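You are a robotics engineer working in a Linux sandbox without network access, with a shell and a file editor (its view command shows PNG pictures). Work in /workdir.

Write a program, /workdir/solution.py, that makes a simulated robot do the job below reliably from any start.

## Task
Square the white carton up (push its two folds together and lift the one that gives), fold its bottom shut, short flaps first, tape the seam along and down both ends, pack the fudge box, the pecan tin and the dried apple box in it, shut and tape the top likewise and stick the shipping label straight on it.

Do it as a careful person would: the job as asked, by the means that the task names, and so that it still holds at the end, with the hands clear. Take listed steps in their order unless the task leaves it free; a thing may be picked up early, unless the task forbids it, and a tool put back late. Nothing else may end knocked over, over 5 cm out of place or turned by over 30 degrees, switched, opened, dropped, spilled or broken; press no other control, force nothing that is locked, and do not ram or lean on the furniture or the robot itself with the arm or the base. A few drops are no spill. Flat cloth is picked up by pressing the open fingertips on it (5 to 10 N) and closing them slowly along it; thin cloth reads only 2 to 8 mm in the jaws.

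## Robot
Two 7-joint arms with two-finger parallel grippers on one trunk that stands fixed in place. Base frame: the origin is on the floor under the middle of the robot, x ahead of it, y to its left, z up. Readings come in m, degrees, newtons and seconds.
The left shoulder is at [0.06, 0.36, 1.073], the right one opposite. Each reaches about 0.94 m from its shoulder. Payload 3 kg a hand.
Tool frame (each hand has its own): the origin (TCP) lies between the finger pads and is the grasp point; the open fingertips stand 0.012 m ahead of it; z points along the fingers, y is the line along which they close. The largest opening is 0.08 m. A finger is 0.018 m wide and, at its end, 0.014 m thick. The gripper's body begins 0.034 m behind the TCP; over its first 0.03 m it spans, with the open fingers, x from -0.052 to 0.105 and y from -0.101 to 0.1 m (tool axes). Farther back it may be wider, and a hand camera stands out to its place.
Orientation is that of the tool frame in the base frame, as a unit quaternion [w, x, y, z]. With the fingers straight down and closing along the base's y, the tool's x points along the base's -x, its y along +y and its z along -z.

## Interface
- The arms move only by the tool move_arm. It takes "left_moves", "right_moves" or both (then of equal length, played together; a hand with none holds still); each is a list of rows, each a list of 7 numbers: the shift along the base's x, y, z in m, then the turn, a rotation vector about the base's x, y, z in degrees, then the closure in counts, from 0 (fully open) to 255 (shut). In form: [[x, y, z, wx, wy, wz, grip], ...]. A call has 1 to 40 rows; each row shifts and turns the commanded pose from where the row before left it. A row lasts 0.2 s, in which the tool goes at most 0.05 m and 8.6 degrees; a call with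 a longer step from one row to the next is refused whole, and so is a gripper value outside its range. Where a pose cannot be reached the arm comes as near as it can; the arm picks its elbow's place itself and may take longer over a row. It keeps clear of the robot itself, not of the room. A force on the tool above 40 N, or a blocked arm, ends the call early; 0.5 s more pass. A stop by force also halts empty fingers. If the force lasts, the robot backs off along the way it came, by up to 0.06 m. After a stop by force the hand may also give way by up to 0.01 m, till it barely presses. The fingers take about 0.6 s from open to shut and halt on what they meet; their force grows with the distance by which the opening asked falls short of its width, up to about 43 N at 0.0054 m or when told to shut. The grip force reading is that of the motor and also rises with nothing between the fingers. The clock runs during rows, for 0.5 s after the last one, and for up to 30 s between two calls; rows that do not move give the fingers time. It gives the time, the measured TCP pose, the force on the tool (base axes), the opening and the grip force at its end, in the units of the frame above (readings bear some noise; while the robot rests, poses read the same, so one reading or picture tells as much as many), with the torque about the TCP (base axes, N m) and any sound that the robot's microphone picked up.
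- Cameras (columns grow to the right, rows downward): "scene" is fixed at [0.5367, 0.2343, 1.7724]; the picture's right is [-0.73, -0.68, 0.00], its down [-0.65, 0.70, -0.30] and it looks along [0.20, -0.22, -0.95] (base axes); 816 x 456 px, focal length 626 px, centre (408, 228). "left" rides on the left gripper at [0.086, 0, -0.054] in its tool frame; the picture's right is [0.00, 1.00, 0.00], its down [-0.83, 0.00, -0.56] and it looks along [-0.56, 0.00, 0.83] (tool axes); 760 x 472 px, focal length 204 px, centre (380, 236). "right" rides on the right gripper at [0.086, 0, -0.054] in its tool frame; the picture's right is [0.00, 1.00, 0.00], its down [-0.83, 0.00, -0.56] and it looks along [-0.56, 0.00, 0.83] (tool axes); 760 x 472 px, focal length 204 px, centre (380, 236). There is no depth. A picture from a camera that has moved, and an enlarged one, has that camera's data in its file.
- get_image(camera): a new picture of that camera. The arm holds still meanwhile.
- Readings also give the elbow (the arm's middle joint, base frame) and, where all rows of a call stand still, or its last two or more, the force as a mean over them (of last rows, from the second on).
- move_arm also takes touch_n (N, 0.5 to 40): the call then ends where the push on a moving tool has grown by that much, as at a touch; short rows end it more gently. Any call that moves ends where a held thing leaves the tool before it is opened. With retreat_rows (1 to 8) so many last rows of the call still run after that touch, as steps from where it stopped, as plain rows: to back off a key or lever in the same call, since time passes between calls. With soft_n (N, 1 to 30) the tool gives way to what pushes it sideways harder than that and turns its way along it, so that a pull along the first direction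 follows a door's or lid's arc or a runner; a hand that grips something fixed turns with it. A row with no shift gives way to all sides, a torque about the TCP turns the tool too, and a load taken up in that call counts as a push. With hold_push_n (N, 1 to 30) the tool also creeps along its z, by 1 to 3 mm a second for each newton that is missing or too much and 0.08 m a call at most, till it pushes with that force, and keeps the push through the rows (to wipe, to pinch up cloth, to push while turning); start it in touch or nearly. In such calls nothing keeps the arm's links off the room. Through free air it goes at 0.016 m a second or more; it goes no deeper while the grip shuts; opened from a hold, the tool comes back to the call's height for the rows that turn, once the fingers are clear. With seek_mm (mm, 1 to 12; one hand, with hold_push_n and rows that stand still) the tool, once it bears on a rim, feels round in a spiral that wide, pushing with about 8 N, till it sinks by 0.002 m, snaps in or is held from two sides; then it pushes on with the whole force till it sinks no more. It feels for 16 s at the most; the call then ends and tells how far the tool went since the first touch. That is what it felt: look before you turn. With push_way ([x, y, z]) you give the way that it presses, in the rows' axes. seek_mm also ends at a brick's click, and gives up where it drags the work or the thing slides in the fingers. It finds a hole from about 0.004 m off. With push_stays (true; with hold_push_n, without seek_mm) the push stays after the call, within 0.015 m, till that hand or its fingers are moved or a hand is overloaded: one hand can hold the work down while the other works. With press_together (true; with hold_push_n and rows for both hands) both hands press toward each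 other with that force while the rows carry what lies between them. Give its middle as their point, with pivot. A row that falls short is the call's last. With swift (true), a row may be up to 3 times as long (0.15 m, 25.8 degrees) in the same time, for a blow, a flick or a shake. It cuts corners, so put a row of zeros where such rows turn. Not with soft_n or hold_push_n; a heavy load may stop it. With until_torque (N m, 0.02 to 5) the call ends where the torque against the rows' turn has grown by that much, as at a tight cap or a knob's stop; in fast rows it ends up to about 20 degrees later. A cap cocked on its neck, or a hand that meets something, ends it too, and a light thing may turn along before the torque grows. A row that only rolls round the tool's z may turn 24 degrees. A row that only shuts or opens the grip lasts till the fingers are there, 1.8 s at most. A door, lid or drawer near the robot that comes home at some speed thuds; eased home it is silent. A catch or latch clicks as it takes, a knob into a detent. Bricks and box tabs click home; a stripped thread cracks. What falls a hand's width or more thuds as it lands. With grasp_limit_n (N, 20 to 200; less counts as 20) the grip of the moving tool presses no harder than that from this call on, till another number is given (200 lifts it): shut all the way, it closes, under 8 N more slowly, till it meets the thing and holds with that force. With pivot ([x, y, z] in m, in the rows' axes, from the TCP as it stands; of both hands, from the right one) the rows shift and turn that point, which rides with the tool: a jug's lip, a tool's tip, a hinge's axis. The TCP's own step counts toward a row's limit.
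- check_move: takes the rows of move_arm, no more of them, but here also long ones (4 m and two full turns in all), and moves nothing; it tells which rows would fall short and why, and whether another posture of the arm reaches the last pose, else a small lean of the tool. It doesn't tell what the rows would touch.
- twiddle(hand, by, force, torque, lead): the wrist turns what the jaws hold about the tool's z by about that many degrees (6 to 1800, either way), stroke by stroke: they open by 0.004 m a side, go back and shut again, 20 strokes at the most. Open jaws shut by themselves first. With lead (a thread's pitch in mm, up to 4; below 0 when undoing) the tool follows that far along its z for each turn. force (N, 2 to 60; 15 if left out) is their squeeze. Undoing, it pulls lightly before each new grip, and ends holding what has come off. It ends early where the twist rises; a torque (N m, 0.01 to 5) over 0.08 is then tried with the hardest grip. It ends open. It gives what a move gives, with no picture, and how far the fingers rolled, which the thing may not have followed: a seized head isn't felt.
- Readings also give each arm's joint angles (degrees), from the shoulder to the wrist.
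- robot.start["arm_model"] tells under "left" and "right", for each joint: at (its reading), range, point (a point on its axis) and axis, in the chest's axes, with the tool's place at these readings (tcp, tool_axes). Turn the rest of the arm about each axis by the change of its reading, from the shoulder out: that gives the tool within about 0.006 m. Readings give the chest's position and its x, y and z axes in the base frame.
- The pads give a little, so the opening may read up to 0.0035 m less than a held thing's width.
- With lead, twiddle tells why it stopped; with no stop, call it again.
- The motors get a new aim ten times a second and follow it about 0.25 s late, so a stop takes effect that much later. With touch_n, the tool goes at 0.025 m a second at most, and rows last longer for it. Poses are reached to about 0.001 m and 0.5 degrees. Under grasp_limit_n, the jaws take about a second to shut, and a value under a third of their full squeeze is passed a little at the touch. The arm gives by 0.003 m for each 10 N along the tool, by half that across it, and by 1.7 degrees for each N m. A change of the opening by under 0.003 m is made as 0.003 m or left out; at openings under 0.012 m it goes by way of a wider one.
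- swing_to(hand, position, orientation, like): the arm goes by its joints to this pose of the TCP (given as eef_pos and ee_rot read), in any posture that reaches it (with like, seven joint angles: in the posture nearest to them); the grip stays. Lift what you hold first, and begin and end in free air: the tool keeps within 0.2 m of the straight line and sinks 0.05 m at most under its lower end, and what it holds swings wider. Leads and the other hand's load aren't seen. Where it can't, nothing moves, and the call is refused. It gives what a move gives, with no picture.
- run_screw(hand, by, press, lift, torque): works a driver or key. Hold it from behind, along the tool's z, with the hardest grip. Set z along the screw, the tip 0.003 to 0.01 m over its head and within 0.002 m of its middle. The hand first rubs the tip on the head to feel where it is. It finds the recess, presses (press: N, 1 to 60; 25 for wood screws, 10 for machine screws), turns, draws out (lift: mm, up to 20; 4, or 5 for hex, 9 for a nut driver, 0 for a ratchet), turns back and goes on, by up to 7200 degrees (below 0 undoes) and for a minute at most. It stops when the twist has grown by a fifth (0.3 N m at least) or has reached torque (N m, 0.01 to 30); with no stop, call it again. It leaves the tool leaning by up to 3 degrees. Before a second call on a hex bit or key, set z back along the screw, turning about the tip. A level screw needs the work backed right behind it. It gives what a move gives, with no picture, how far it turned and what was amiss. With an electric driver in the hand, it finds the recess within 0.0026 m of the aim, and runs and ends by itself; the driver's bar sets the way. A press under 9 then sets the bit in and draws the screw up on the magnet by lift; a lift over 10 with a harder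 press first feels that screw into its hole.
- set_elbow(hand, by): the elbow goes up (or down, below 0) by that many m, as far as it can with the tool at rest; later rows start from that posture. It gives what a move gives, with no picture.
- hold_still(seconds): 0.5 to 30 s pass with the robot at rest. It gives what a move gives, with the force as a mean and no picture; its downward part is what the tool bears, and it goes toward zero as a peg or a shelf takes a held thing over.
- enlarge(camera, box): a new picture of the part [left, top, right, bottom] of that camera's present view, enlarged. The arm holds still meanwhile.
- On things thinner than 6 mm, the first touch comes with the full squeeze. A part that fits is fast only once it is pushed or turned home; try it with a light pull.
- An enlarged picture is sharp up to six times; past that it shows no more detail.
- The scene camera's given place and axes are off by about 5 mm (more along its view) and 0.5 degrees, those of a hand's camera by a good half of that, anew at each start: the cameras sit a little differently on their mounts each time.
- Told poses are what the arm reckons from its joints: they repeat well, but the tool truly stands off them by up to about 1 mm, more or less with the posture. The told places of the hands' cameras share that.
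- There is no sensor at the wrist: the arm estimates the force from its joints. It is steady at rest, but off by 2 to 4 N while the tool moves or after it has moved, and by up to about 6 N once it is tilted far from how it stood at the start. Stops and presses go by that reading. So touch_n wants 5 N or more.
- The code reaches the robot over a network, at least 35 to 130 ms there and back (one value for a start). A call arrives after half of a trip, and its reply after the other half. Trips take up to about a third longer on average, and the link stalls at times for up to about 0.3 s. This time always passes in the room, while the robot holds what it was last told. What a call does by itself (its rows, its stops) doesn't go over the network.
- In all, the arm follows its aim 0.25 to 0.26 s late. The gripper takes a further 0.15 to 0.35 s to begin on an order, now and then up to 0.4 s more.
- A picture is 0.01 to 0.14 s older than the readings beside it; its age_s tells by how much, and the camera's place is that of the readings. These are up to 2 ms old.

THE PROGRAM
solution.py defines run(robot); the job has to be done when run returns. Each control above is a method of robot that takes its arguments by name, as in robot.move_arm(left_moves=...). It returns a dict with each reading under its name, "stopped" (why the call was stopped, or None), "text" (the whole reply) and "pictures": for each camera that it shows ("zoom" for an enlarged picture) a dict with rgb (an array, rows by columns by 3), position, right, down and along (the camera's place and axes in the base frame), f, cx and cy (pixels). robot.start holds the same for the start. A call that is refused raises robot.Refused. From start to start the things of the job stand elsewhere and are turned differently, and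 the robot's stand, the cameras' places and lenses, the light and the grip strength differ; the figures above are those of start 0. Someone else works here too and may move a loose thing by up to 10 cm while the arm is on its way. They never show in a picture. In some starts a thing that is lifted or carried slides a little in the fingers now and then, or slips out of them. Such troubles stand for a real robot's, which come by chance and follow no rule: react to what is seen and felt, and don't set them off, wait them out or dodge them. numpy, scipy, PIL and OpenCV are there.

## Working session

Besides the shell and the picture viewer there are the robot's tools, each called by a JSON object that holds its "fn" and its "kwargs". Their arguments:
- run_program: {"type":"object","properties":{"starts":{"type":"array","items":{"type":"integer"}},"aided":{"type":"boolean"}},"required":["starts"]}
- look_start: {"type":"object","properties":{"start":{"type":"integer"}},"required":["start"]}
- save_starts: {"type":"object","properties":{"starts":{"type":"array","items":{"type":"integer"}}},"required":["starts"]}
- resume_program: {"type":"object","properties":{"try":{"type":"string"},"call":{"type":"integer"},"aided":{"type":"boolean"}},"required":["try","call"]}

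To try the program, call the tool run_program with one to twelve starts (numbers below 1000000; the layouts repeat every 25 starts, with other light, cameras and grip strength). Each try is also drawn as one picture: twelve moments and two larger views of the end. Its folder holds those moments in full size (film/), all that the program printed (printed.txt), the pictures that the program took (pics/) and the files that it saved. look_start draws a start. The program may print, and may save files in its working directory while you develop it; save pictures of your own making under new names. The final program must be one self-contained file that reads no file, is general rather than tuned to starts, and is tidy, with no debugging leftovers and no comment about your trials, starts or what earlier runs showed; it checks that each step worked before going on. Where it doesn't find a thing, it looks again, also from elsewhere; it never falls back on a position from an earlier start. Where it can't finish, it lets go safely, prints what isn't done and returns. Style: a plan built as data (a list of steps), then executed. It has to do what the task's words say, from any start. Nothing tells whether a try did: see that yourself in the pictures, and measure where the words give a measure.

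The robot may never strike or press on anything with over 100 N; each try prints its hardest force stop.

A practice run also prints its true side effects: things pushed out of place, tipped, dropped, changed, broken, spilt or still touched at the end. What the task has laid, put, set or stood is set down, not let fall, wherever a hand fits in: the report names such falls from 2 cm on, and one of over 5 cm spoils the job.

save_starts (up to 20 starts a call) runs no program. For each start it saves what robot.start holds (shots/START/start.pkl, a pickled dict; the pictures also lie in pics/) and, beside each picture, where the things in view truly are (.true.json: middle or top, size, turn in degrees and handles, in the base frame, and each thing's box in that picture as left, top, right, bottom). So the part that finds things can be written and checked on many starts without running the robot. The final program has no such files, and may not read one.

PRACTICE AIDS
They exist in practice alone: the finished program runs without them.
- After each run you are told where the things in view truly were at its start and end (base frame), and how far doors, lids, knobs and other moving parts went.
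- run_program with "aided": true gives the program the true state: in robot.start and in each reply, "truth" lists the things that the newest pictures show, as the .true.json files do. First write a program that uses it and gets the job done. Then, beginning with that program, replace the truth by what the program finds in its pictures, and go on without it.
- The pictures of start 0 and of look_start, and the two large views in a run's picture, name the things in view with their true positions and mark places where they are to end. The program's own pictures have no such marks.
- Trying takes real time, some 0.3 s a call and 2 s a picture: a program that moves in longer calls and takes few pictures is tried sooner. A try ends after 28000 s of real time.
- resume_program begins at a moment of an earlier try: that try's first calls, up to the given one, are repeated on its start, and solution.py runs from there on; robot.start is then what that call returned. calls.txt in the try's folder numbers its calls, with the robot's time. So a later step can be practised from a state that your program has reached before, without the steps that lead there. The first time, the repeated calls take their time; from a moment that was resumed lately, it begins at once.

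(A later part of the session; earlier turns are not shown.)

```bash
cd /workdir && wc -l src/*.py && cat src/a_base.py src/c_poses.py
```

```text
   419 src/a_base.py
   521 src/b_see.py
   204 src/c_poses.py
   364 src/d_hand.py
   436 src/e_job.py
    49 src/f_run.py
  1993 total
"""Square up a flat carton, shut and tape its bottom, pack it, shut and tape its top and label it.

Lengths are in metres and angles in degrees. Heights count from the table top. Each thing has its
own frame (a Place); in the carton's, x runs across it away from the robot and y along it to the left.
"""
import math
from collections import Counter, namedtuple
from contextlib import suppress
from functools import partial
from itertools import islice, product

import cv2
import numpy as np
from scipy.spatial.transform import Rotation

X, Y, Z = np.eye(3)
LEFT, RIGHT = 1, -1
HANDS = (LEFT, RIGHT)
NAME = {LEFT: "left", RIGHT: "right"}
TABLE_TOP = 0.74 * Z


class Trouble(Exception):
    """A step did not go as it should."""


# ---------------------------------------------------------------- geometry

def cos(angle):
    return math.cos(math.radians(angle))


def sin(angle):
    return math.sin(math.radians(angle))


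def wrap(angle, period=360):
    return (angle + period / 2) % period - period / 2


def bearing(v):
    return math.degrees(math.atan2(v[1], v[0]))


def vec(*values):
    return np.array(values, float)


def unit(v):
    return v / np.linalg.norm(v)


def rot(axis, angle):
    return cv2.Rodrigues(axis * math.radians(angle))[0]


def rotvec(R):
    return Rotation.from_matrix(R).as_rotvec(degrees=True)


def sweep(start, end, step):
    """Evenly spaced values from start to end, at most step apart."""
    return np.linspace(start, end, math.ceil(abs(end - start) / step) + 1)


def lean(side, angle):
    """Tool axes of a hand that leans out to that side from upright, its camera on the inside."""
    along = -Z * cos(angle) - side * Y * sin(angle)
    camera = Z * sin(angle) - side * Y * cos(angle)
    return np.column_stack([camera, np.cross(along, camera), along])


def reaching(angle):
    """Tool axes of a hand that points along x by that angle from straight down, its camera ahead."""
    return rot(Z, -90) @ lean(RIGHT, angle)


def block(xs, ys, zs):
    return np.array([(x, y, z) for x in xs for y in ys for z in zs], float)


def lattice(sides, spacing):
    return block(*(sweep(*ends, spacing) for ends in sides))


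def drum(x, y, radius, zs):
    return np.array([(x + radius * cos(a), y + radius * sin(a), z) for a in range(0, 360, 20) for z in zs])


class Pose(namedtuple("Pose", "p R w")):
    """A hand's position, axes and jaw opening."""

    def moved(self, shift):
        return Pose(self.p + shift, self.R, self.w)

    def turned(self, R):
        return Pose(R @ self.p, R @ self.R, self.w)

    def backed(self, distance):
        return self.moved(-distance * self.R[:, 2])

    def jaws(self, opening):
        return Pose(self.p, self.R, opening)


class Place(namedtuple("Place", "x y yaw")):
    """A frame that lies on the table."""

    def point(self, p):
        return np.asarray(p) @ rot(Z, self.yaw).T + (self.x, self.y, 0)

    def local(self, p):
        return (np.asarray(p) - (self.x, self.y, 0)) @ rot(Z, self.yaw)

    @property
    def inverse(self):
        return Place(*self.local((0, 0, 0))[:2], -self.yaw)

    def pose(self, pose):
        return pose.turned(rot(Z, self.yaw)).moved((self.x, self.y, 0))

    def shifted(self, x, y, turn=0):
        return Place(*self.point((x, y, 0))[:2], self.yaw + turn)

    def toward(self, other, part):
        return Place(*(a + (b - a) * part for a, b in zip(self, other)))

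    def distance(self, other):
        return math.hypot(self[0] - other[0], self[1] - other[1])


BASE = Place(0, 0, 0)


# ---------------------------------------------------------------- the robot

TIP, PAD, FINGER, OPEN = 0.0115, 0.009, 0.014, 0.08
HAND_BODY = [
    ((-0.022, 0.022), (-0.103, 0.103), (-0.11, -0.037)),
    ((-0.052, -0.028), (-0.016, 0.016), (-0.083, -0.048)),
    ((0.072, 0.112), (-0.016, 0.016), (-0.088, -0.052)),
    ((-0.042, 0.042), (-0.042, 0.042), (-0.29, -0.11)),
]
ELBOW_OUT = vec(-40, 40, 45, 105, 70, 60, 35)
EASY, CLEAR = 3, 0.22
POSTURES = [ELBOW_OUT, vec(0, 45, 0, 85, 0, 50, -40), vec(0, 45, 0, 85, 0, 50, -160)]


def finger_blocks(opening):
    half = opening / 2
    return [((-PAD, PAD), (side * (half + inner), side * (half + outer)), zs) for side in (1, -1)
            for inner, outer, zs in ((0, FINGER, (-0.008, TIP)), (0.005, 0.025, (-0.04, -0.02)))]


def tip_at(point, R, edge, opening):
    """The pose that puts the line x = edge of the fingertips at the point."""
    return Pose(point - R @ vec(edge, 0, TIP), R, opening)


def jacobian(tool, points, axes):
    return np.vstack([np.cross(axes, tool - points).T, 0.3 * axes.T])


class Arm:
    """An arm's kinematics."""

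    def __init__(self, model, chest, chest_axes):
        turn = np.array(chest_axes, float).T
        self.zero = np.array(model["at"], float)
        self.low, self.high = np.array(model["range"], float).T + ((2,), (-2,))
        self.points = np.array(model["point"]) @ turn.T + chest
        self.axes = np.array([unit(turn @ axis) for axis in model["axis"]])
        self.tcp = turn @ model["tcp"] + chest
        self.tool = Rotation.from_matrix(turn @ np.array(model["tool_axes"]).T).as_matrix()
        self.shoulder = self.points[0]

    def forward(self, joints):
        """The tool's position and axes, and each joint's point and axis."""
        R, shift = np.eye(3), np.zeros(3)
        points, axes = np.empty((2, 7, 3))
        for i, angle in enumerate(joints - self.zero):
            points[i], axes[i] = R @ self.points[i] + shift, R @ self.axes[i]
            R = R @ rot(self.axes[i], angle)
            shift = points[i] - R @ self.points[i]
        return R @ self.tcp + shift, R @ self.tool, points, axes

    def solve(self, pose, joints, rounds=25, keep_elbow=False):
        """Joint angles near the given ones that reach the pose, and by how much they miss it."""
        joints = np.array(joints, float)
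        for _ in range(rounds):
            p, R, points, axes = self.forward(joints)
            error = np.r_[pose.p - p, 0.3 * cv2.Rodrigues(pose.R @ R.T)[0].ravel()]
            miss = np.linalg.norm(error)
            if miss < 3e-4:
                break
            error *= min(1, 0.08 / miss)
            rates = jacobian(p, points, axes)
            rates[:, 2] *= not keep_elbow
            for _ in range(2):
                change = rates.T @ np.linalg.solve(rates @ rates.T + 4e-4 * np.eye(6), error)
                stuck = np.where(change < 0, joints <= self.low, joints >= self.high)
                if not stuck.any():
                    break
                rates[:, stuck] = 0
            joints = np.clip(joints + np.degrees(change), self.low, self.high)
        return joints, miss

    def margin(self, joints):
        return np.minimum(joints - self.low, self.high - joints).min()

    def follow(self, poses, joints):
        """The joint angles after tracking the poses, and the strain of that: over EASY the arm may fall short."""
        strain = 0
        for pose in poses:
            reached, miss = self.solve(pose, joints)
            leap, margin = np.abs(reached - joints).max(), self.margin(reached)
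            strain = max(strain, 2000 * max(0, miss - 0.0005) + 0.1 * max(0, leap - 25) + 0.15 * max(0, 15 - margin))
            joints = reached
        return joints, strain

    def swivel(self, pose, joints, way):
        """The postures for the pose that follow one another as the elbow swings one way."""
        postures, heading = [], way * np.eye(7)[2]
        for _ in range(12):
            p, _, points, axes = self.forward(joints)
            idle = np.linalg.svd(jacobian(p, points, axes))[2][-1]
            heading = idle * np.sign(idle @ heading)
            joints, miss = self.solve(pose, np.clip(joints + 15 * heading, self.low, self.high))
            if miss > 0.001 or abs(joints[0]) > 115:
                break
            postures.append(joints)
        return postures

    def reaches(self, pose):
        """Whether some posture takes the pose well within the joints' ranges."""
        found = (self.solve(pose, start, 50) for start in POSTURES)
        return self.slack(pose) > 0.004 and any(miss < 0.001 and self.margin(joints) > 6 for joints, miss in found)

    def slack(self, pose):
        """How much farther the arm could stretch at this pose."""
        to_shoulder = (self.shoulder - pose.backed(0.21).p) @ pose.R
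        return 0.718 - math.hypot(math.hypot(*to_shoulder[:2]) - 0.088, to_shoulder[2])


def between(start, end, long_way=False):
    """Poses that tip the tool over by the shortest way and roll it the short or the long way round."""
    axis = np.cross(start.R[:, 2], end.R[:, 2])
    tilt = math.degrees(math.atan2(np.linalg.norm(axis), start.R[:, 2] @ end.R[:, 2]))
    axis = unit(axis) if tilt > 1e-3 else X
    roll = rotvec((rot(axis, tilt) @ start.R).T @ end.R)[2]
    roll -= 360 * np.sign(roll) * long_way
    count = int(max(np.linalg.norm(end.p - start.p) / 0.045, math.hypot(tilt, roll) / 8.3)) + 1
    return [Pose(start.p + (end.p - start.p) * part, rot(axis, tilt * part) @ start.R @ rot(Z, roll * part), end.w)
            for part in np.arange(1, count + 1) / count]


def line(poses):
    return [pose for start, end in zip(poses, poses[1:]) for pose in between(start, end)]


def over(start, goal, height=0.28):
    """The corners of a way to the goal that keeps at least so high."""
    return [pose.moved(Z * (height - pose.p[2])) for pose in (start, goal) if pose.p[2] < height - 0.01] + [goal]


class Rig:
    """The robot's controls, in terms of poses."""

    def __init__(self, robot):
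        self.robot, self.reading = robot, robot.start
        chest = np.array(robot.start["chest position"]) - TABLE_TOP
        self.arms = {h: Arm(robot.start["arm_model"][NAME[h]], chest, robot.start["chest axes"]) for h in HANDS}
        self.aim = {h: self.pose(h) for h in HANDS}

    def read(self, hand, key):
        return np.array(self.reading[f"{NAME[hand]}_{key}"], float)

    def pose(self, hand):
        R = Rotation.from_quat(np.roll(self.read(hand, "ee_rot"), -1)).as_matrix()
        return Pose(self.read(hand, "eef_pos") - TABLE_TOP, R, self.opening(hand))

    def opening(self, hand):
        return float(self.read(hand, "gripper_width"))

    def joints(self, hand):
        return self.read(hand, "joint angles")

    def force(self, hand):
        return self.read(hand, "mean force")

    def give(self, hand):
        """How far the hand is held off its aim."""
        return self.pose(hand).p - self.aim[hand].p

    def resync(self, hands):
        for hand in hands:
            self.aim[hand] = self.pose(hand).jaws(self.aim[hand].w)

    def note(self, reading):
        self.reading = reading
        if reading["stopped"]:
            self.resync(HANDS)
            raise Trouble(f"a move was stopped ({reading['stopped']})")

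    def move(self, place, paths, step=0.04, turn=8, **options):
        """Take each hand in straight lines through its poses, which are given in the place's frame."""
        rows = {hand: [] for hand in paths}
        for i in range(max(map(len, paths.values()))):
            legs = {}
            for hand, path in paths.items():
                start, end = self.aim[hand], place.pose(path[min(i, len(path) - 1)])
                legs[hand], self.aim[hand] = np.r_[end.p - start.p, rotvec(end.R @ start.R.T)], end
            count = max(math.ceil(max(np.linalg.norm(leg[:3]) / step, np.linalg.norm(leg[3:]) / turn, 1) - 1e-6)
                        for leg in legs.values())
            for hand, leg in legs.items():
                closure = float(np.clip(255 * (1 - self.aim[hand].w / OPEN), 0, 255))
                rows[hand] += [(leg / count).tolist() + [closure]] * count
        for first in range(0, max(map(len, rows.values())), 40):
            moves = {f"{NAME[hand]}_moves": rows[hand][first:first + 40] for hand in paths}
            self.note(self.robot.move_arm(**moves, **options))
        short = [hand for hand in paths if np.linalg.norm(self.give(hand)) > 0.025]
        if short:
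            self.resync(short)
            raise Trouble(f"the {NAME[short[0]]} hand fell short of its aim")

    def route(self, hand, poses, then=(), direct=False):
        """A way through the poses that suits the joints, also for the poses that follow then, and its strain."""
        legs = list(zip([self.aim[hand], *poses], poses))
        turning = np.argmax([np.linalg.norm(rotvec(end.R @ start.R.T)) for start, end in legs])
        choices = []
        for long_way in (False, True):
            path = [pose for index, leg in enumerate(legs) for pose in between(*leg, long_way and index == turning)]
            joints, strain = self.arms[hand].follow(path + line([poses[-1], *then]), self.joints(hand))
            choices.append((strain + 2.5 * long_way + 0.3 * max(0, abs(joints[6] + 45) - 150), long_way, path, strain))
            if direct or choices[0][0] < 2.5:
                break
        return min(choices)[2:]

    def fly(self, place, paths, then=None, direct=False):
        """Go fast through free air, in a way that also suits the paths that follow then."""
        routes, later = {}, {}
        for hand, path in paths.items():
            later[hand] = [place.pose(pose) for pose in then[hand]] if then else []
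            route = self.route(hand, [place.pose(pose) for pose in path], later[hand], direct)[0]
            self.limber(hand, route + later[hand])
            routes[hand] = self.vault(hand, route, later[hand])
        self.move(BASE, routes, 0.049, 8.5)
        for hand, route in routes.items():
            if np.linalg.norm(self.give(hand)) > 0.006 or np.linalg.norm(rotvec(self.pose(hand).R.T @ route[-1].R)) > 2.5:
                self.resync([hand])
                self.move(BASE, {hand: route[-1:]})
            self.limber(hand, later[hand])

    def swing(self, hand, pose, like):
        """Go by the joints to the pose, in the posture nearest to the given one; tell whether there was a way to it."""
        orientation = np.roll(Rotation.from_matrix(pose.R).as_quat(), 1)
        try:
            self.note(self.robot.swing_to(hand=NAME[hand], position=(pose.p + TABLE_TOP).tolist(),
                                          orientation=orientation.tolist(), like=like.tolist()))
        except self.robot.Refused:
            return False
        self.aim[hand] = pose.jaws(self.aim[hand].w)
        return True

    def settle(self, hand, posture):
        """Take the posture where the hand is, unless the arm nearly has it."""
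        if np.abs(self.joints(hand) - posture).max() > 40:
            self.swing(hand, self.aim[hand], posture)

    def limber(self, hand, poses):
        """If the coming poses would strain the arm and the hand is well clear, swing the elbow to where it suits them."""
        arm, joints, start = self.arms[hand], self.joints(hand), self.aim[hand]
        path = line([start, *poses])
        least, best = arm.follow(path, joints)[1], []
        for way in (1, -1) if least > EASY and start.p[2] > CLEAR else ():
            postures = arm.swivel(start, joints, way)
            for count in range(2, len(postures) + 1, 2):
                if (cost := arm.follow(path, postures[count - 1])[1] + 0.2 * count) < least:
                    least, best = cost, postures[:count]
        for posture in best[::-6][::-1]:
            self.swing(hand, start, posture)

    def vault(self, hand, route, later):
        """If the route is too much for the arm, go by the joints over its high part. Give what is left of it."""
        arm, high = self.arms[hand], [index for index, pose in enumerate(route) if pose.p[2] > CLEAR]
        later = line([route[-1], *later])
        strain = arm.follow(route + later, self.joints(hand))[1]
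        if not high or strain < 2 * EASY:
            return route
        rest = route[high[-1]:]
        postures = [arm.solve(rest[0], start, 60)[0] for start in POSTURES]
        strains = [arm.follow(rest + later, posture)[1] for posture in postures]
        if min(strains) > strain / 2:
            return route
        self.move(BASE, {hand: route[:high[0] + 1]}, 0.049, 8.5)
        return rest if self.swing(hand, rest[0], postures[np.argmin(strains)]) else route[high[0]:]

    def shift(self, hand, by, step=0.04):
        self.move(BASE, {hand: [self.aim[hand].moved(by)]}, step)

    def grip(self, hands, opening, **options):
        self.move(BASE, {hand: [self.aim[hand].jaws(opening)] for hand in hands}, **options)

    def solids(self, camera):
        """The parts of the robot that may stand in the view of a hand's camera."""
        parts = []
        for hand in HANDS:
            pose, joints = self.pose(hand), self.arms[hand].forward(self.joints(hand))[2]
            fingers = [block(*sides) for sides in finger_blocks(pose.w)]
            near = [np.vstack(fingers[:2]), np.vstack(fingers[2:])]
            if hand != camera:
                near += [block(*sides) for sides in HAND_BODY]
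                bulk = block(*[(-0.06, 0.06)] * 3)
                parts.append(np.vstack([joints[3] + bulk, joints[5] + bulk]))
            parts += [points @ pose.R.T + pose.p for points in near]
        return parts

    def picture(self, hand):
        return self.robot.get_image(camera=NAME[hand])["pictures"][NAME[hand]]


# ---------------------------------------------------------------- hand poses, in the frames of the things

SURVEY = {LEFT: Pose(vec(0.66, 0.52, 0.42), lean(LEFT, 34), OPEN), RIGHT: Pose(vec(0.66, -0.2, 0.42), lean(RIGHT, 34), OPEN)}
HOME = {LEFT: Pose(vec(0.05, 0.25, 0.3), lean(LEFT, 65), OPEN), RIGHT: Pose(vec(-0.07, -0.25, 0.3), lean(RIGHT, 65), OPEN)}
PEERING = {side: Pose(vec(0, side * 0.18, 0.3), lean(side, 40), OPEN) for side in HANDS}
SQUARE = 72
FOLD = (LENGTH + WIDTH) / 2
# While the carton rises: its shear, the squeeze, and the lean and height of the left hand.
RISE = np.array([(2, 0.009, 15, 0.003), (7, 0.009, 15, 0.003), (10, 0.008, 15, 0.003), (16, 0.005, 19, 0.005),
                 (25, 0.004, 25, 0.007), (40, 0.003, 35, 0.0125), (55, 0.002, 45, 0.022), (70, 0.002, 55, 0.03),
                 (80, 0.001, 62, 0.035), (90, 0.0005, 62, 0.035)])
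DRAGGING = tip_at(vec(0, 0.13, 0.002), lean(LEFT, 0), 0, 0.07)
GUN_GRASP = Pose(vec(-0.095, -0.0256, 0.035), reaching(30), 0.06)
LABEL_LINE = -0.028
PACKING_TILT = 12
# Where along the carton each of the goods had best lie, and where the hand fits in, upright or dipped sideways.
PACKING_ORDER = {FUDGE: -0.05, TIN: 0.04, APPLE: -0.05}
SLOTS = [(y, 0) for y in sweep(-0.05, 0.05, 0.01)] + [(side * y, side * 20) for side in HANDS for y in (0.037, 0.046, 0.055)]


def both(path):
    return {side: path(side) for side in HANDS}


def gun_grasps(gun, neat):
    """Poses for taking the gun as it lies on either side at the origin, best first: by the handle, then by the roller."""
    mirror = vec(1, cos(GUN_RESTS[gun.stance][0]), 1)
    if neat:
        return [GUN_GRASP._replace(p=GUN_GRASP.p * mirror)]
    return [Pose(GUN_GRASP.p * mirror + offset * X, rot(X, roll) @ rot(Z, turn) @ reaching(tilt), 0.06) for roll in (0, 12, -12)
            for offset in (0.015, -0.02, -0.06) for turn, tilt in ((180, -8), (180, 20), (0, 30), (0, 5))] + [
        Pose(ROLLER * mirror + 0.016 * Z, rot(Z, turn) @ reaching(tilt), 0.06) for tilt in (15, 35, 50) for turn in range(-90, 271, 20)]


def grasps(thing, neat):
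    """Poses for taking a thing that rests at the origin, best first. Jaws that close askew turn it to their line."""
    if thing.name == GUN:
        return gun_grasps(thing, neat)
    length, width, height = thing.size
    slants = [(PACKING_TILT, 0, 0, 0)] if neat else [
        (tilt, roll, offset, skew) for skew in (0, 28, -28) for roll in (0, 12, -12, 22, -22, 30, -30)
        for tilt in (PACKING_TILT, 0, 25, 38, -12, 50) for offset in sorted({0, min(0, width - length) / 2, max(0, length - width) / 2}, key=abs)]
    turns = sorted(range(0, 360, max(15, thing.period)), key=lambda turn: abs(wrap(thing.yaw + turn + 20)))
    return [Pose(vec(offset, 0, height - (0 if neat else 0.005)), rot(Z, skew) @ rot(X, roll) @ reaching(tilt),
                 OPEN if skew else min(width + 0.022, OPEN)).turned(rot(Z, turn)) for tilt, roll, offset, skew in slants for turn in turns]


def hovering(pose):
    return pose.moved(0.11 * Z).jaws(OPEN)


def packing(y, z, dip):
    return Pose(vec(-0.014, y, z), rot(X, dip) @ reaching(PACKING_TILT), 0)


def squaring(shear, slide, gap=0):
    """Both hands at the folds of a rising carton, in the frame it had when flat."""
    squeeze, tilt, height = (np.interp(shear, RISE[:, 0], column) for column in RISE.T[1:])
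    slid = slide * max(0, 1 - cos(shear) / cos(40))
    inset = (height * cos(shear) / sin(shear) if shear > 30 else 0) - BOARD * sin(shear)
    foot = FOLD - slid - inset - squeeze + gap
    head = FOLD - LENGTH - slid - WIDTH * cos(shear) - BOARD * sin(shear) + squeeze - gap
    return {LEFT: tip_at(vec(0, foot, height), lean(LEFT, tilt), PAD, 0.03),
            RIGHT: tip_at(vec(0, head, 0.0035 + 0.146 * sin(shear)), lean(RIGHT, 20), PAD, 0.03)}


def locking(angle, gap=0):
    """The shut left fingers as they fold in the near short flap of the squared, lying carton."""
    along, normal = vec(-cos(angle), -sin(angle), 0), vec(-sin(angle), cos(angle), 0)
    R = rot(Z, max(15, (angle - 30) * 0.62)) @ lean(LEFT, 72)
    corners = block((-PAD, PAD), (-FINGER, FINGER), [0]) @ R.T
    point = vec(-0.0455, LENGTH / 2, 0.095) + 0.06 * along + normal * (BOARD + gap - (corners @ normal).min())
    return tip_at(point, R, 0, 0)


def lifting(rim, angle, opening, lift=0):
    """The left hand on the upper flap of a lying carton that is turned up by the angle."""
    half = (rim + FLAP) / 2
    pinch = Pose(vec(SIDE - BOARD / 2, 0.06, half - 0.011), lean(LEFT, 40), opening).turned(rot(Y, angle - 90))
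    return pinch.moved(Z * (SIDE * cos(angle) + half * sin(angle) + lift))


def clasping(side, angle, squeeze, lift=0):
    """A hand on an end wall of the carton that is turned from its flaps onto its side by the angle."""
    point = rot(Y, angle) @ vec(-0.05, side * (END - squeeze), 0.06) + Z * (SIDE * sin(angle) + 0.09 * cos(angle) + lift)
    roll = rot(Y, angle - 75)
    return tip_at(point + PAD * roll @ Z, roll @ lean(side, 81), PAD, 0.02)


def pushing_in(side, rim, angle, gap=0):
    """Fingertips on the outside of a short flap."""
    along, normal = vec(0, -side * sin(angle), cos(angle)), vec(0, side * cos(angle), sin(angle))
    R = lean(side, 70)
    gap += BOARD + max(0, -2 * PAD * R[:, 0] @ normal)
    point = vec(0, side * LENGTH / 2, rim - 0.003) + along * np.interp(angle, (-65, 0), (0.056, 0.036)) + gap * normal
    return tip_at(point, R, -PAD, 0.05)


def pushing_out(side, rim, angle, gap=0):
    """Fingertips on the inside of a short flap that is folded out by the angle."""
    along, normal = vec(0, side * sin(angle), cos(angle)), vec(0, -side * cos(angle), sin(angle))
    point = vec(0, side * LENGTH / 2, rim - 0.005) + 0.058 * along + normal * (gap + 0.006 * cos(min(90, 3 * angle)))
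    return tip_at(point, lean(side, 20), -PAD, 0.04)


def bridging(rim, y, z):
    """The open left hand, with a finger over each short flap."""
    return tip_at(vec(0.005, y, rim + z), rot(Z, 180) @ reaching(18), -PAD, OPEN)


def pinching(side, carton, angle, opening, tilt, out=0):
    """The left hand on the end of the far long flap, or the right one on that of the near one."""
    hinge = vec(side * WIDTH / 2, side * (0.096 + out - WIDTH / 2 * cos(carton.shear)), carton.rim + 0.0005)
    return Pose(vec(side * BOARD / 2, 0, 0.058), lean(side, tilt), opening).turned(rot(Y, -side * angle)).moved(hinge)


def holding(rim, z, opening, out=0):
    """The right hand over the end of the seam, with a finger on each long flap."""
    return tip_at(vec(0, -0.085 - out, rim + z), lean(RIGHT, 55), -PAD, opening)


def sliding(side, carton, gap):
    """A hand on a long flap of the spread carton, or on an end wall of another; it has hold where the gap is below zero."""
    if carton.spread:
        return pinching(side, carton, carton.far if side == LEFT else carton.near, 0.04 * (gap >= 0), 72, max(0, gap))
    return tip_at(vec(0, side * (END + gap), carton.rim - 0.014), lean(side, 79), PAD, 0.06)


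def nudging(rim, half, offset, side, angle, gap=0, lift=0):
    """Shut fingers against a wall near its corner, for turning the carton on the spot."""
    R = lean(LEFT, 25) if side == LEFT else rot(Z, -30) @ lean(RIGHT, 35)
    normal = side * rot(Z, angle) @ X
    along = np.cross(Z, normal)
    tips = block((-PAD, PAD), (-FINGER, FINGER), (-0.008, TIP)) @ R.T
    point = normal * (half + gap - (tips @ normal).min()) + along * (offset - tips.mean(0) @ along)
    return Pose(point + Z * (rim + lift - 0.022 - tips[:, 2].min()), R, 0)


def rolling(y, z, slant):
    """The hand that has the gun's roller at (0, y, z) and its handle slanted to the left from upright."""
    axes = np.column_stack([vec(0, -sin(slant), -cos(slant)), vec(0, -cos(slant), sin(slant)), -X])
    return GUN_GRASP.jaws(0).moved(-ROLLER).turned(axes).moved(vec(0, y, z))


def passing(roll=0):
    """The left hand as it holds the gun up, and the right one at the handle's end, rolled round it."""
    left = Place(0.66, 0.1, -30).pose(rolling(0, 0.28, -15))
    axes = left.R @ GUN_GRASP.R.T
    end = vec(HANDLE[0, 0] + 0.008, *HANDLE.mean(axis=0)[1:])
    return left, Pose(left.p + axes @ (end - GUN_GRASP.p), axes @ rot(X, roll) @ reaching(90), 0)


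def nipping(x, z, opening=0, pitch=42):
    """Jaws above one another that point along x and down by the pitch."""
    return Pose(vec(x, 0, z), reaching(90 - pitch) @ rot(Z, 90), opening)


def peeling(x, z, opening=0):
    """The jaws at the free edge of the label on its feeder, shifted by x and z."""
    return nipping(LABEL[0, 0] + x, LABEL[0, 2] + z, opening)


def sticking(y, z, opening=0, pitch=35):
    """The right hand with the label, over the near half of the lid."""
    return nipping(y, ON_BOTTOM + z, opening, pitch).turned(rot(Z, 90)).moved(LABEL_LINE * X)


def dabbing(y, z, opening=0.04):
    """The left fingertips over the label on the lid."""
    return tip_at(vec(LABEL_LINE, y, ON_BOTTOM + z), lean(LEFT, 40), -PAD, opening)


HAND_POINTS = np.vstack([lattice(sides, 0.02) for sides in HAND_BODY])


def hand_points(pose):
    return np.vstack([HAND_POINTS] + [block(*sides) for sides in finger_blocks(pose.w)]) @ pose.R.T + pose.p


def ceiling(points):
    """A chart of how high a thing may stand without meeting the points."""
    chart = np.ones(GRID.shape[:2], np.float32)
    np.minimum.at(chart.reshape(-1), cells(np.arange(chart.size).reshape(chart.shape), points), points[:, 2])
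    return cv2.erode(chart, np.ones((5, 5)))


def pokes(points, limit):
    """Whether any of the points stands higher than the chart allows."""
    return (cells(limit, points) < points[..., 2] + 0.003).any(axis=-1)


LID = lattice(((-SIDE, SIDE), (-END, END), (ON_BOTTOM, ON_BOTTOM)), 0.015)
# How low the carton and the hands come around the place where it is worked on.
WORK_ROOM = np.vstack([[rot(Z, turn) @ (0.133, 0, 0) for turn in range(0, 360, 6)]] + [lattice((xs, ys, (z, z)), 0.015) for xs, ys, z in [
    ((-0.1, 0.1), (-0.12, 0.12), 0.0),
    ((-0.12, 0.12), (-0.12, 0.12), 0.06),
    ((-0.08, 0.08), (-0.19, 0.19), 0.05),
    ((-0.08, 0.08), (-0.21, 0.21), 0.015),
    ((-0.12, -0.06), (-0.26, 0.26), 0.045),
    ((-0.24, -0.14), (-0.22, -0.12), 0.03),
    ((0.14, 0.22), (0.12, 0.22), 0.05),
]])
```

```bash
cd /workdir && cat src/d_hand.py
```

```text
# ---------------------------------------------------------------- getting about, looking, and moving loose things

Hold = namedtuple("Hold", "name hand grasp")
NOWHERE = np.empty((0, 3))


class Handling:
    """What the steps of the job have in common."""

    def __init__(self, robot):
        self.rig = Rig(robot)
        self.scene = Scene(self.rig)
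        self.station = self.gun_home = self.held = None
        self.lost, self.outcomes, self.views = set(), [], {}

    def travel(self, place, goals, height=0.28, then=None, direct=False):
        """Take the hands to their goals over the top of everything."""
        paths = {hand: over(place.inverse.pose(self.rig.aim[hand]), goal, height) for hand, goal in goals.items()}
        self.rig.fly(place, paths, then, direct)

    def go_home(self, *hands):
        """Take the hands to where they overlook the carton, elbows out."""
        rig = self.rig
        goals = {hand: self.station.pose(HOME[hand]) for hand in hands}
        goals = {hand: goal for hand, goal in goals.items() if np.linalg.norm(goal.p - rig.aim[hand].p) > 0.002}
        if goals:
            self.travel(BASE, goals, 0.2)
        for hand, goal in goals.items():
            rig.settle(hand, rig.arms[hand].solve(goal, ELBOW_OUT, 60, keep_elbow=True)[0])

    def make_way(self, hand, pose):
        """Take the other hand aside if this one is to come near its half of the table."""
        if hand * self.station.local(pose.p)[1] < 0.1:
            self.travel(BASE, {-hand: SURVEY[-hand].moved((-0.15, -0.2 * hand, 0))})

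    def lookouts(self):
        """Ever more pictures of the table, from one place after another."""
        views = []
        if self.station:
            self.travel(self.station, PEERING)
            views += self.scene.look(*HANDS)
        for shift in (0, (0.05, -0.08, 0), (-0.05, 0.1, 0.05)):
            self.travel(BASE, {hand: pose.moved(shift) for hand, pose in SURVEY.items()})
            views += self.scene.look(*HANDS)
            yield views

    def observe(self, *guesses, hands=HANDS):
        """Look at the carton with free hands and tell how it is, starting from guesses."""
        scene = self.scene
        self.go_home(*hands)
        views = scene.look(*hands)
        if not scene.seek_carton(views, guesses or [scene.carton, *self.outcomes]):
            self.lost.add(CARTON)
            raise Trouble("the carton is not where it should be")
        self.views, self.outcomes = dict(zip(hands, views)), []
        return scene.carton

    # -------- after a mishap

    def let_go(self):
        """Set down what is held and take both hands off the work."""
        rig = self.rig
        for _ in range(3):
            if self.held:
                with suppress(Trouble):
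                    rig.grip([self.held.hand], 0)
                    self.set_down(self.scene.things[self.held.name].place)
        if self.held:
            self.lose()
        for hand in HANDS:
            with suppress(Trouble):
                rig.grip([hand], min(OPEN, rig.opening(hand) + 0.02))
                if rig.aim[hand].p[2] < 0.27:
                    rig.move(BASE, {hand: [rig.aim[hand].backed(0.045)]}, 0.015)
            with suppress(Trouble):
                rig.shift(hand, max(0, 0.3 - rig.aim[hand].p[2]) * Z)

    def lose(self):
        self.lost.add(self.held.name)
        self.held = None

    def recover(self):
        """See how the carton is now, and find what has been lost."""
        scene = self.scene
        if CARTON in self.lost:
            self.search(CARTON, scene.seek_lost_carton)
        elif self.station:
            self.observe()
        for name in list(self.lost):
            self.search(name, partial(scene.seek, name, lost=True))

    def search(self, name, seek):
        if not any(map(seek, self.lookouts())):
            raise Trouble(f"the {name} is not to be found")
        self.lost.remove(name)
        self.observe()

    def sight(self, name, *hands):
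        """Look at a thing where it is thought to be and tell how it lies."""
        if not self.scene.seek(name, self.scene.look(*hands)):
            self.lost.add(name)
            raise Trouble(f"the {name} is not where it should be")
        return self.scene.things[name]

    # -------- choosing grasps and places

    def feasible(self, hand, pose, chart):
        """Whether the hand can take a pose near the table, whose heights the chart gives."""
        points = hand_points(pose)
        return (points[:, 2] > cells(chart, points) + 0.003).all() and self.rig.arms[hand].reaches(pose)

    def holds(self, thing, neat):
        """The feasible ways to take a thing, best first. A neat one serves for packing it or taping with it."""
        chart, hands = self.scene.heights(but=[thing.name], margin=0.005), [RIGHT, LEFT]
        if neat and thing.name == GUN:
            hands = [LEFT] if self.station.local(thing.pose(GUN_GRASP).p)[1] > 0.1 else []
        elif neat:
            chart[footprint(self.station.point(block((-0.135, 0.135), (-0.2, 0.2), [0])))] = ON_FLAPS
            hands = [hand for hand in hands if self.rig.arms[hand].slack(self.station.pose(packing(0.03 * hand, 0.2, 0))) > 0.008]
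        return (Hold(thing.name, hand, grasp) for grasp in grasps(thing, neat) for hand in hands
                if self.feasible(hand, thing.pose(grasp), chart))

    def onward(self, hold, neat, spot):
        """The poses that follow the hover over a thing, which is to be used or set down at the spot."""
        thing = self.scene.things[hold.name]
        pose = thing.pose(hold.grasp)
        if neat and hold.name == GUN:
            return [pose, passing()[0] if thing.stance else self.station.pose(rolling(0.19, self.scene.carton.rim + 0.05, 40))]
        return [pose, *over(pose, spot.pose(hold.grasp), 0.1)] if spot else [pose]

    def choose_hold(self, name, neat=False, spot=None):
        """The best way to take a thing that the arm can go through with, if there is one."""
        rig, chart = self.rig, self.scene.heights(but=[name], margin=0)
        for hold in islice(self.holds(self.scene.things[name], neat), 30):
            then = self.onward(hold, neat, spot)
            if ((not spot or self.feasible(hold.hand, then[-1], chart))
                    and rig.route(hold.hand, over(rig.aim[hold.hand], hovering(then[0])), then)[1] < EASY):
                return hold
        return None

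    def free_spot(self, hold, room):
        """The nearest place out of the way where a thing can be set down and taken again neatly, or failing that, taken in any way."""
        (name, hand, grasp), scene, rig = hold, self.scene, self.rig
        thing, arm, room = scene.things[name], rig.arms[hand], [self.station.point(WORK_ROOM), room]
        if name != GUN:
            room.append(hand_points(scene.things[GUN].pose(GUN_GRASP)))
        limit, inland = cv2.erode(ceiling(np.vstack(room)), np.ones((5, 5))), depth(scene.table) > 0.02
        chart, crowded = (scene.heights(but=[name], margin=margin) for margin in (0.01, 0.01 if name == GUN else 0.04))
        spots = [Place(x, y, thing.yaw + turn) for x, y, _ in GRID[::4, ::4][(inland & (crowded == 0) & (limit > 0))[::4, ::4]]
                 for turn in (range(-180, 180, 20) if name == GUN else range(-90, 91, 30))]
        roof = thing.resting(BASE).roof()
        makeshift = None
        for spot in sorted(spots, key=lambda spot: spot.distance(thing) + 0.001 * abs(spot.yaw - thing.yaw)):
            top, pose = spot.point(roof), spot.pose(grasp)
            if (arm.slack(pose) > 0 and cells(inland, top).mean() > 0.93 and not cells(crowded, top).any() and not pokes(top, limit)
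                    and self.feasible(hand, pose, chart) and rig.route(hand, [hovering(pose)], [pose], direct=True)[1] < EASY):
                if any(self.handy(later, spot) for later in self.holds(thing.resting(spot), neat=True)):
                    return spot
                if not makeshift and spot.distance(arm.shoulder) < 0.72 and spot.distance(thing) + 0.001 * abs(spot.yaw - thing.yaw) > 0.08:
                    makeshift = spot
        if not makeshift:
            raise Trouble(f"there is no room for the {name}")
        return makeshift

    def handy(self, hold, spot):
        """Whether the hold is well within reach when the thing lies at the spot, and turned to suit the wrist."""
        arm, pose = self.rig.arms[hold.hand], spot.pose(hold.grasp)
        twist = wrap(bearing(pose.R[:, 0]) - bearing(pose.p - arm.shoulder))
        return arm.slack(pose) > 0.02 and (-85 < twist < -40 if hold.name == GUN else abs(twist - 30 * hold.hand) < 45)

    # -------- taking and setting down

    def approach(self, name, neat=False, spot=None):
        """Hover over a thing that is seen to lie still, and tell how to take it."""
        for _ in range(4):
            thing, hold = self.scene.things[name], self.choose_hold(name, neat, spot)
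            if not hold:
                raise Trouble(f"the {name} can't be reached")
            then = self.onward(hold, neat, spot)
            self.make_way(hold.hand, then[0])
            self.travel(BASE, {hold.hand: hovering(then[0])}, then={hold.hand: then})
            seen = self.sight(name, *HANDS if thing.askew else [hold.hand])
            turn = wrap(seen.yaw - thing.yaw, thing.period)
            if seen.place.distance(thing) < 0.02 and abs(turn) < 15 and seen.stance == thing.stance:
                self.scene.things[name] = seen.turned_to(thing.yaw + turn)
                return hold
        raise Trouble(f"the {name} does not stay in its place")

    def check_held(self):
        name, hand, _ = self.held
        if abs(self.rig.opening(hand) - (np.ptp(HANDLE[:, 1]) if name == GUN else self.scene.things[name].size[1])) > 0.018:
            self.lose()
            raise Trouble(f"the {name} is not in the hand")

    def take(self, hold):
        (name, hand, grasp), rig = hold, self.rig
        thing = self.scene.things[name]
        if name == GUN:
            self.gun_home = self.gun_home or thing.place
        rig.move(thing, {hand: [grasp.moved(lift * Z) for lift in (0.05, 0.02, 0.008, 0)]}, 0.02)
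        self.held = hold
        rig.grip([hand], 0, grasp_limit_n=200 if name == GUN else 20)
        self.check_held()
        rig.shift(hand, 0.02 * Z, 0.01)

    def carry(self, goal, then=()):
        """Take what is held to a pose of the hand, as low as the things on the way allow."""
        (name, hand, grasp), start = self.held, self.rig.aim[self.held.hand]
        roof, chart = self.scene.things[name].resting(BASE).roof(), self.scene.heights(but=[name], margin=0.02)
        bulk = np.vstack([(np.vstack([roof, roof * (1, 1, 0)]) - grasp.p) @ grasp.R, HAND_POINTS])

        def clear(height):
            ends = [pose.moved(max(0, height - pose.p[2]) * Z) for pose in (start, goal)]
            points = np.vstack([bulk @ pose.R.T + pose.p for pose in ends[:1] + between(*ends)])
            return (points[:, 2] > cells(chart, points) + 0.025).all()

        self.travel(BASE, {hand: goal.jaws(0)}, next(filter(clear, sweep(0.05, 0.5, 0.01)), 0.5), {hand: then}, direct=name == GUN)
        self.check_held()

    def set_down(self, spot):
        self.check_held()
        (name, hand, grasp), rig = self.held, self.rig
        self.carry(spot.pose(grasp.moved(0.02 * Z)))
        rig.move(spot, {hand: [grasp.jaws(0).moved(0.0015 * Z)]}, 0.005)
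        rig.grip([hand], grasp.w)
        self.held, self.scene.things[name] = None, self.scene.things[name].resting(spot)
        rig.move(spot, {hand: [grasp.moved(0.03 * Z), grasp.moved(0.11 * Z)]}, 0.03)

    def transfer(self, name, room=NOWHERE, spot=None):
        """Move a thing to the spot, or else to a handy place outside the room."""
        hold = self.approach(name, spot=spot)
        spot = spot or self.free_spot(hold, room)
        self.take(hold)
        self.set_down(spot)
        self.go_home(hold.hand)
        self.go_home(*HANDS)

    def make_handy(self, name, room=NOWHERE):
        """See to it that a thing lies outside the room and can be taken neatly."""
        for _ in range(3):
            if not pokes(self.scene.things[name].roof(), ceiling(room)) and self.choose_hold(name, neat=True):
                return
            self.uncover(name, room)
            self.transfer(name, room)

    def uncover(self, name, room):
        """Move away the neighbours that bar the way to a thing."""
        scene, thing = self.scene, self.scene.things[name]
        around = thing.place.point(lattice(((-0.12, 0.12), (-0.12, 0.12), (0, 0)), 0.015))
        beside = pokes(scene.carton.place.point(LID), ceiling(around)) and not scene.carton.lying and not scene.carton.holds(thing)
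        if beside and not self.choose_hold(name):
            self.slide(self.place_off(thing))
        for other in sorted((scene.things[other] for other in LOOSE if other != name), key=thing.place.distance):
            if (thing.place.distance(other) < 0.2 and not scene.carton.holds(other)
                    and not self.choose_hold(name) and self.choose_hold(other.name)):
                self.transfer(other.name, np.vstack([room, around]))

    # -------- shifting the carton

    def pinch(self, *hands):
        self.rig.grip(hands, 0, grasp_limit_n=200)
        if not all(0.0015 < self.rig.opening(hand) < 0.007 for hand in hands):
            raise Trouble("the flap is not between the fingers")

    def contents(self):
        return [name for name in GOODS if self.scene.carton.holds(self.scene.things[name])]

    def place_off(self, thing):
        """The place farthest from the thing that the carton can be slid to."""
        carton, chart = self.scene.carton, self.scene.heights(but=[CARTON, *self.contents()], margin=0)
        bare = (chart == 0) & (depth(self.scene.table) > 0.01)
        places = [carton.place.shifted(x, y) for x, y, _ in lattice(((-0.03, 0.09), (-0.15, 0.15), (0, 0)), 0.03)]
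        return max((place for place in places
                    if all(cells(bare, carton.place.toward(place, part).point(LID)).all() for part in (0.5, 1))
                    and all(self.feasible(side, place.pose(sliding(side, carton, 0.03)), chart) for side in HANDS)),
                   key=thing.place.distance, default=carton.place)

    def slide(self, goal):
        """Take the standing carton between both hands and slide it to the goal."""
        rig, carton, things = self.rig, self.scene.carton, self.scene.things
        start, contents = carton.place, self.contents()
        steps = both(lambda side: [sliding(side, carton, gap).moved(lift * Z) for gap, lift in ((0.04, 0.07), (0.03, 0.02), (0.01, 0))])
        held = both(lambda side: sliding(side, carton, -0.007))
        self.outcomes = [carton.at(goal)]
        rig.fly(start, both(lambda side: steps[side][:1]), steps, direct=True)
        rig.move(start, steps, 0.02)
        rig.move(start, both(lambda side: [sliding(side, carton, 0), held[side]]), 0.004)
        if carton.spread:
            self.pinch(*HANDS)
        rig.move(BASE, both(lambda side: [start.toward(goal, part).pose(held[side].moved(0.004 * Z)) for part in sweep(0, 1, 0.2)]), 0.012)
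        rig.move(goal, both(lambda side: [held[side], sliding(side, carton, 0)]), 0.004)
        rig.grip(HANDS, steps[LEFT][0].w)
        for name in contents:
            things[name] = things[name].at(goal.shifted(*start.inverse.shifted(*things[name].place)))
        rig.move(goal, both(lambda side: steps[side][::-1]), 0.02)
        self.observe(carton.at(goal))

    def centre(self):
        """See to it that the standing carton is at the station."""
        for _ in range(2):
            carton = self.scene.carton
            if self.station.distance(carton) > 0.025 or abs(carton.yaw - self.station.yaw) > 8:
                self.slide(self.station)

    # -------- righting a fallen gun

    def tip_gun_over(self):
        """Tip the gun from its edge onto a side, the proper one if there is room."""
        rig, scene, gun = self.rig, self.scene, self.scene.things[GUN]
        chart, proper = scene.heights(but=[GUN], margin=0.005), sin(GUN_RESTS[gun.stance][0])
        bare = (chart == 0) & (depth(scene.table) > 0.01)
        sides = sorted((proper, -proper), key=lambda side: not cells(bare, gun.place.point(0.11 * side * Y)))
        for side, tilt, turn, hand in product(sides, (20, 40, 60), range(0, 360, 30), HANDS):
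            stroke = [gun.pose(Pose(vec(0, side * y, 0.095), rot(Z, turn) @ reaching(tilt), 0)) for y in (-0.06, 0.03)]
            if (all(self.feasible(hand, pose, chart) for pose in stroke) and self.feasible(hand, stroke[0], scene.heights(margin=0))
                    and rig.route(hand, over(rig.aim[hand], stroke[0]), stroke)[1] < EASY):
                self.make_way(hand, stroke[0])
                self.travel(BASE, {hand: stroke[0].moved(0.06 * Z)}, then={hand: stroke})
                self.lost.add(GUN)
                rig.move(BASE, {hand: stroke}, 0.008)
                self.recover()
                return
        raise Trouble("the tape gun can't be tipped over")

    def roll_gun_over(self):
        """Hold the gun up, and let the right hand roll it round by the end of its handle."""
        rig, gun = self.rig, self.scene.things[GUN]
        left, turn = passing()[0], [passing(roll)[1] for roll in sweep(0, 180, 30)]
        self.make_way(LEFT, left)
        self.take(self.approach(GUN, neat=True))
        self.carry(left)
        self.travel(BASE, {RIGHT: turn[0].backed(0.08).jaws(0.06)}, then={RIGHT: turn})
        rig.move(BASE, {RIGHT: [turn[0].jaws(0.06)]}, 0.015)
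        self.lost.add(GUN)
        self.hand_over(LEFT, 0.07)
        rig.move(BASE, {RIGHT: turn})
        rig.move(BASE, {LEFT: [left.jaws(0.06)]}, 0.015)
        self.hand_over(RIGHT, 0.08)
        self.make_way(LEFT, left)
        self.held, self.scene.things[GUN] = Hold(GUN, LEFT, GUN_GRASP), gun._replace(stance=0)
        self.set_down(gun.place.shifted(0, -2 * GUN_GRASP.p[1]))
        self.recover()

    def hand_over(self, giver, distance):
        rig = self.rig
        rig.grip([-giver], 0, grasp_limit_n=200)
        if rig.opening(-giver) < 0.015:
            raise Trouble("the tape gun is not in the other hand")
        rig.grip([giver], 0.06)
        rig.move(BASE, {giver: [rig.aim[giver].backed(distance)]}, 0.02)

    def ready_gun(self):
        """See to it that the gun lies on its proper side, handy and out of the way."""
        for _ in range(3):
            if self.scene.things[GUN].stance > 1:
                self.tip_gun_over()
                continue
            self.make_handy(GUN, self.station.point(WORK_ROOM))
            if not self.scene.things[GUN].stance:
                return
            self.roll_gun_over()
        raise Trouble("the tape gun does not lie on its proper side")
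```

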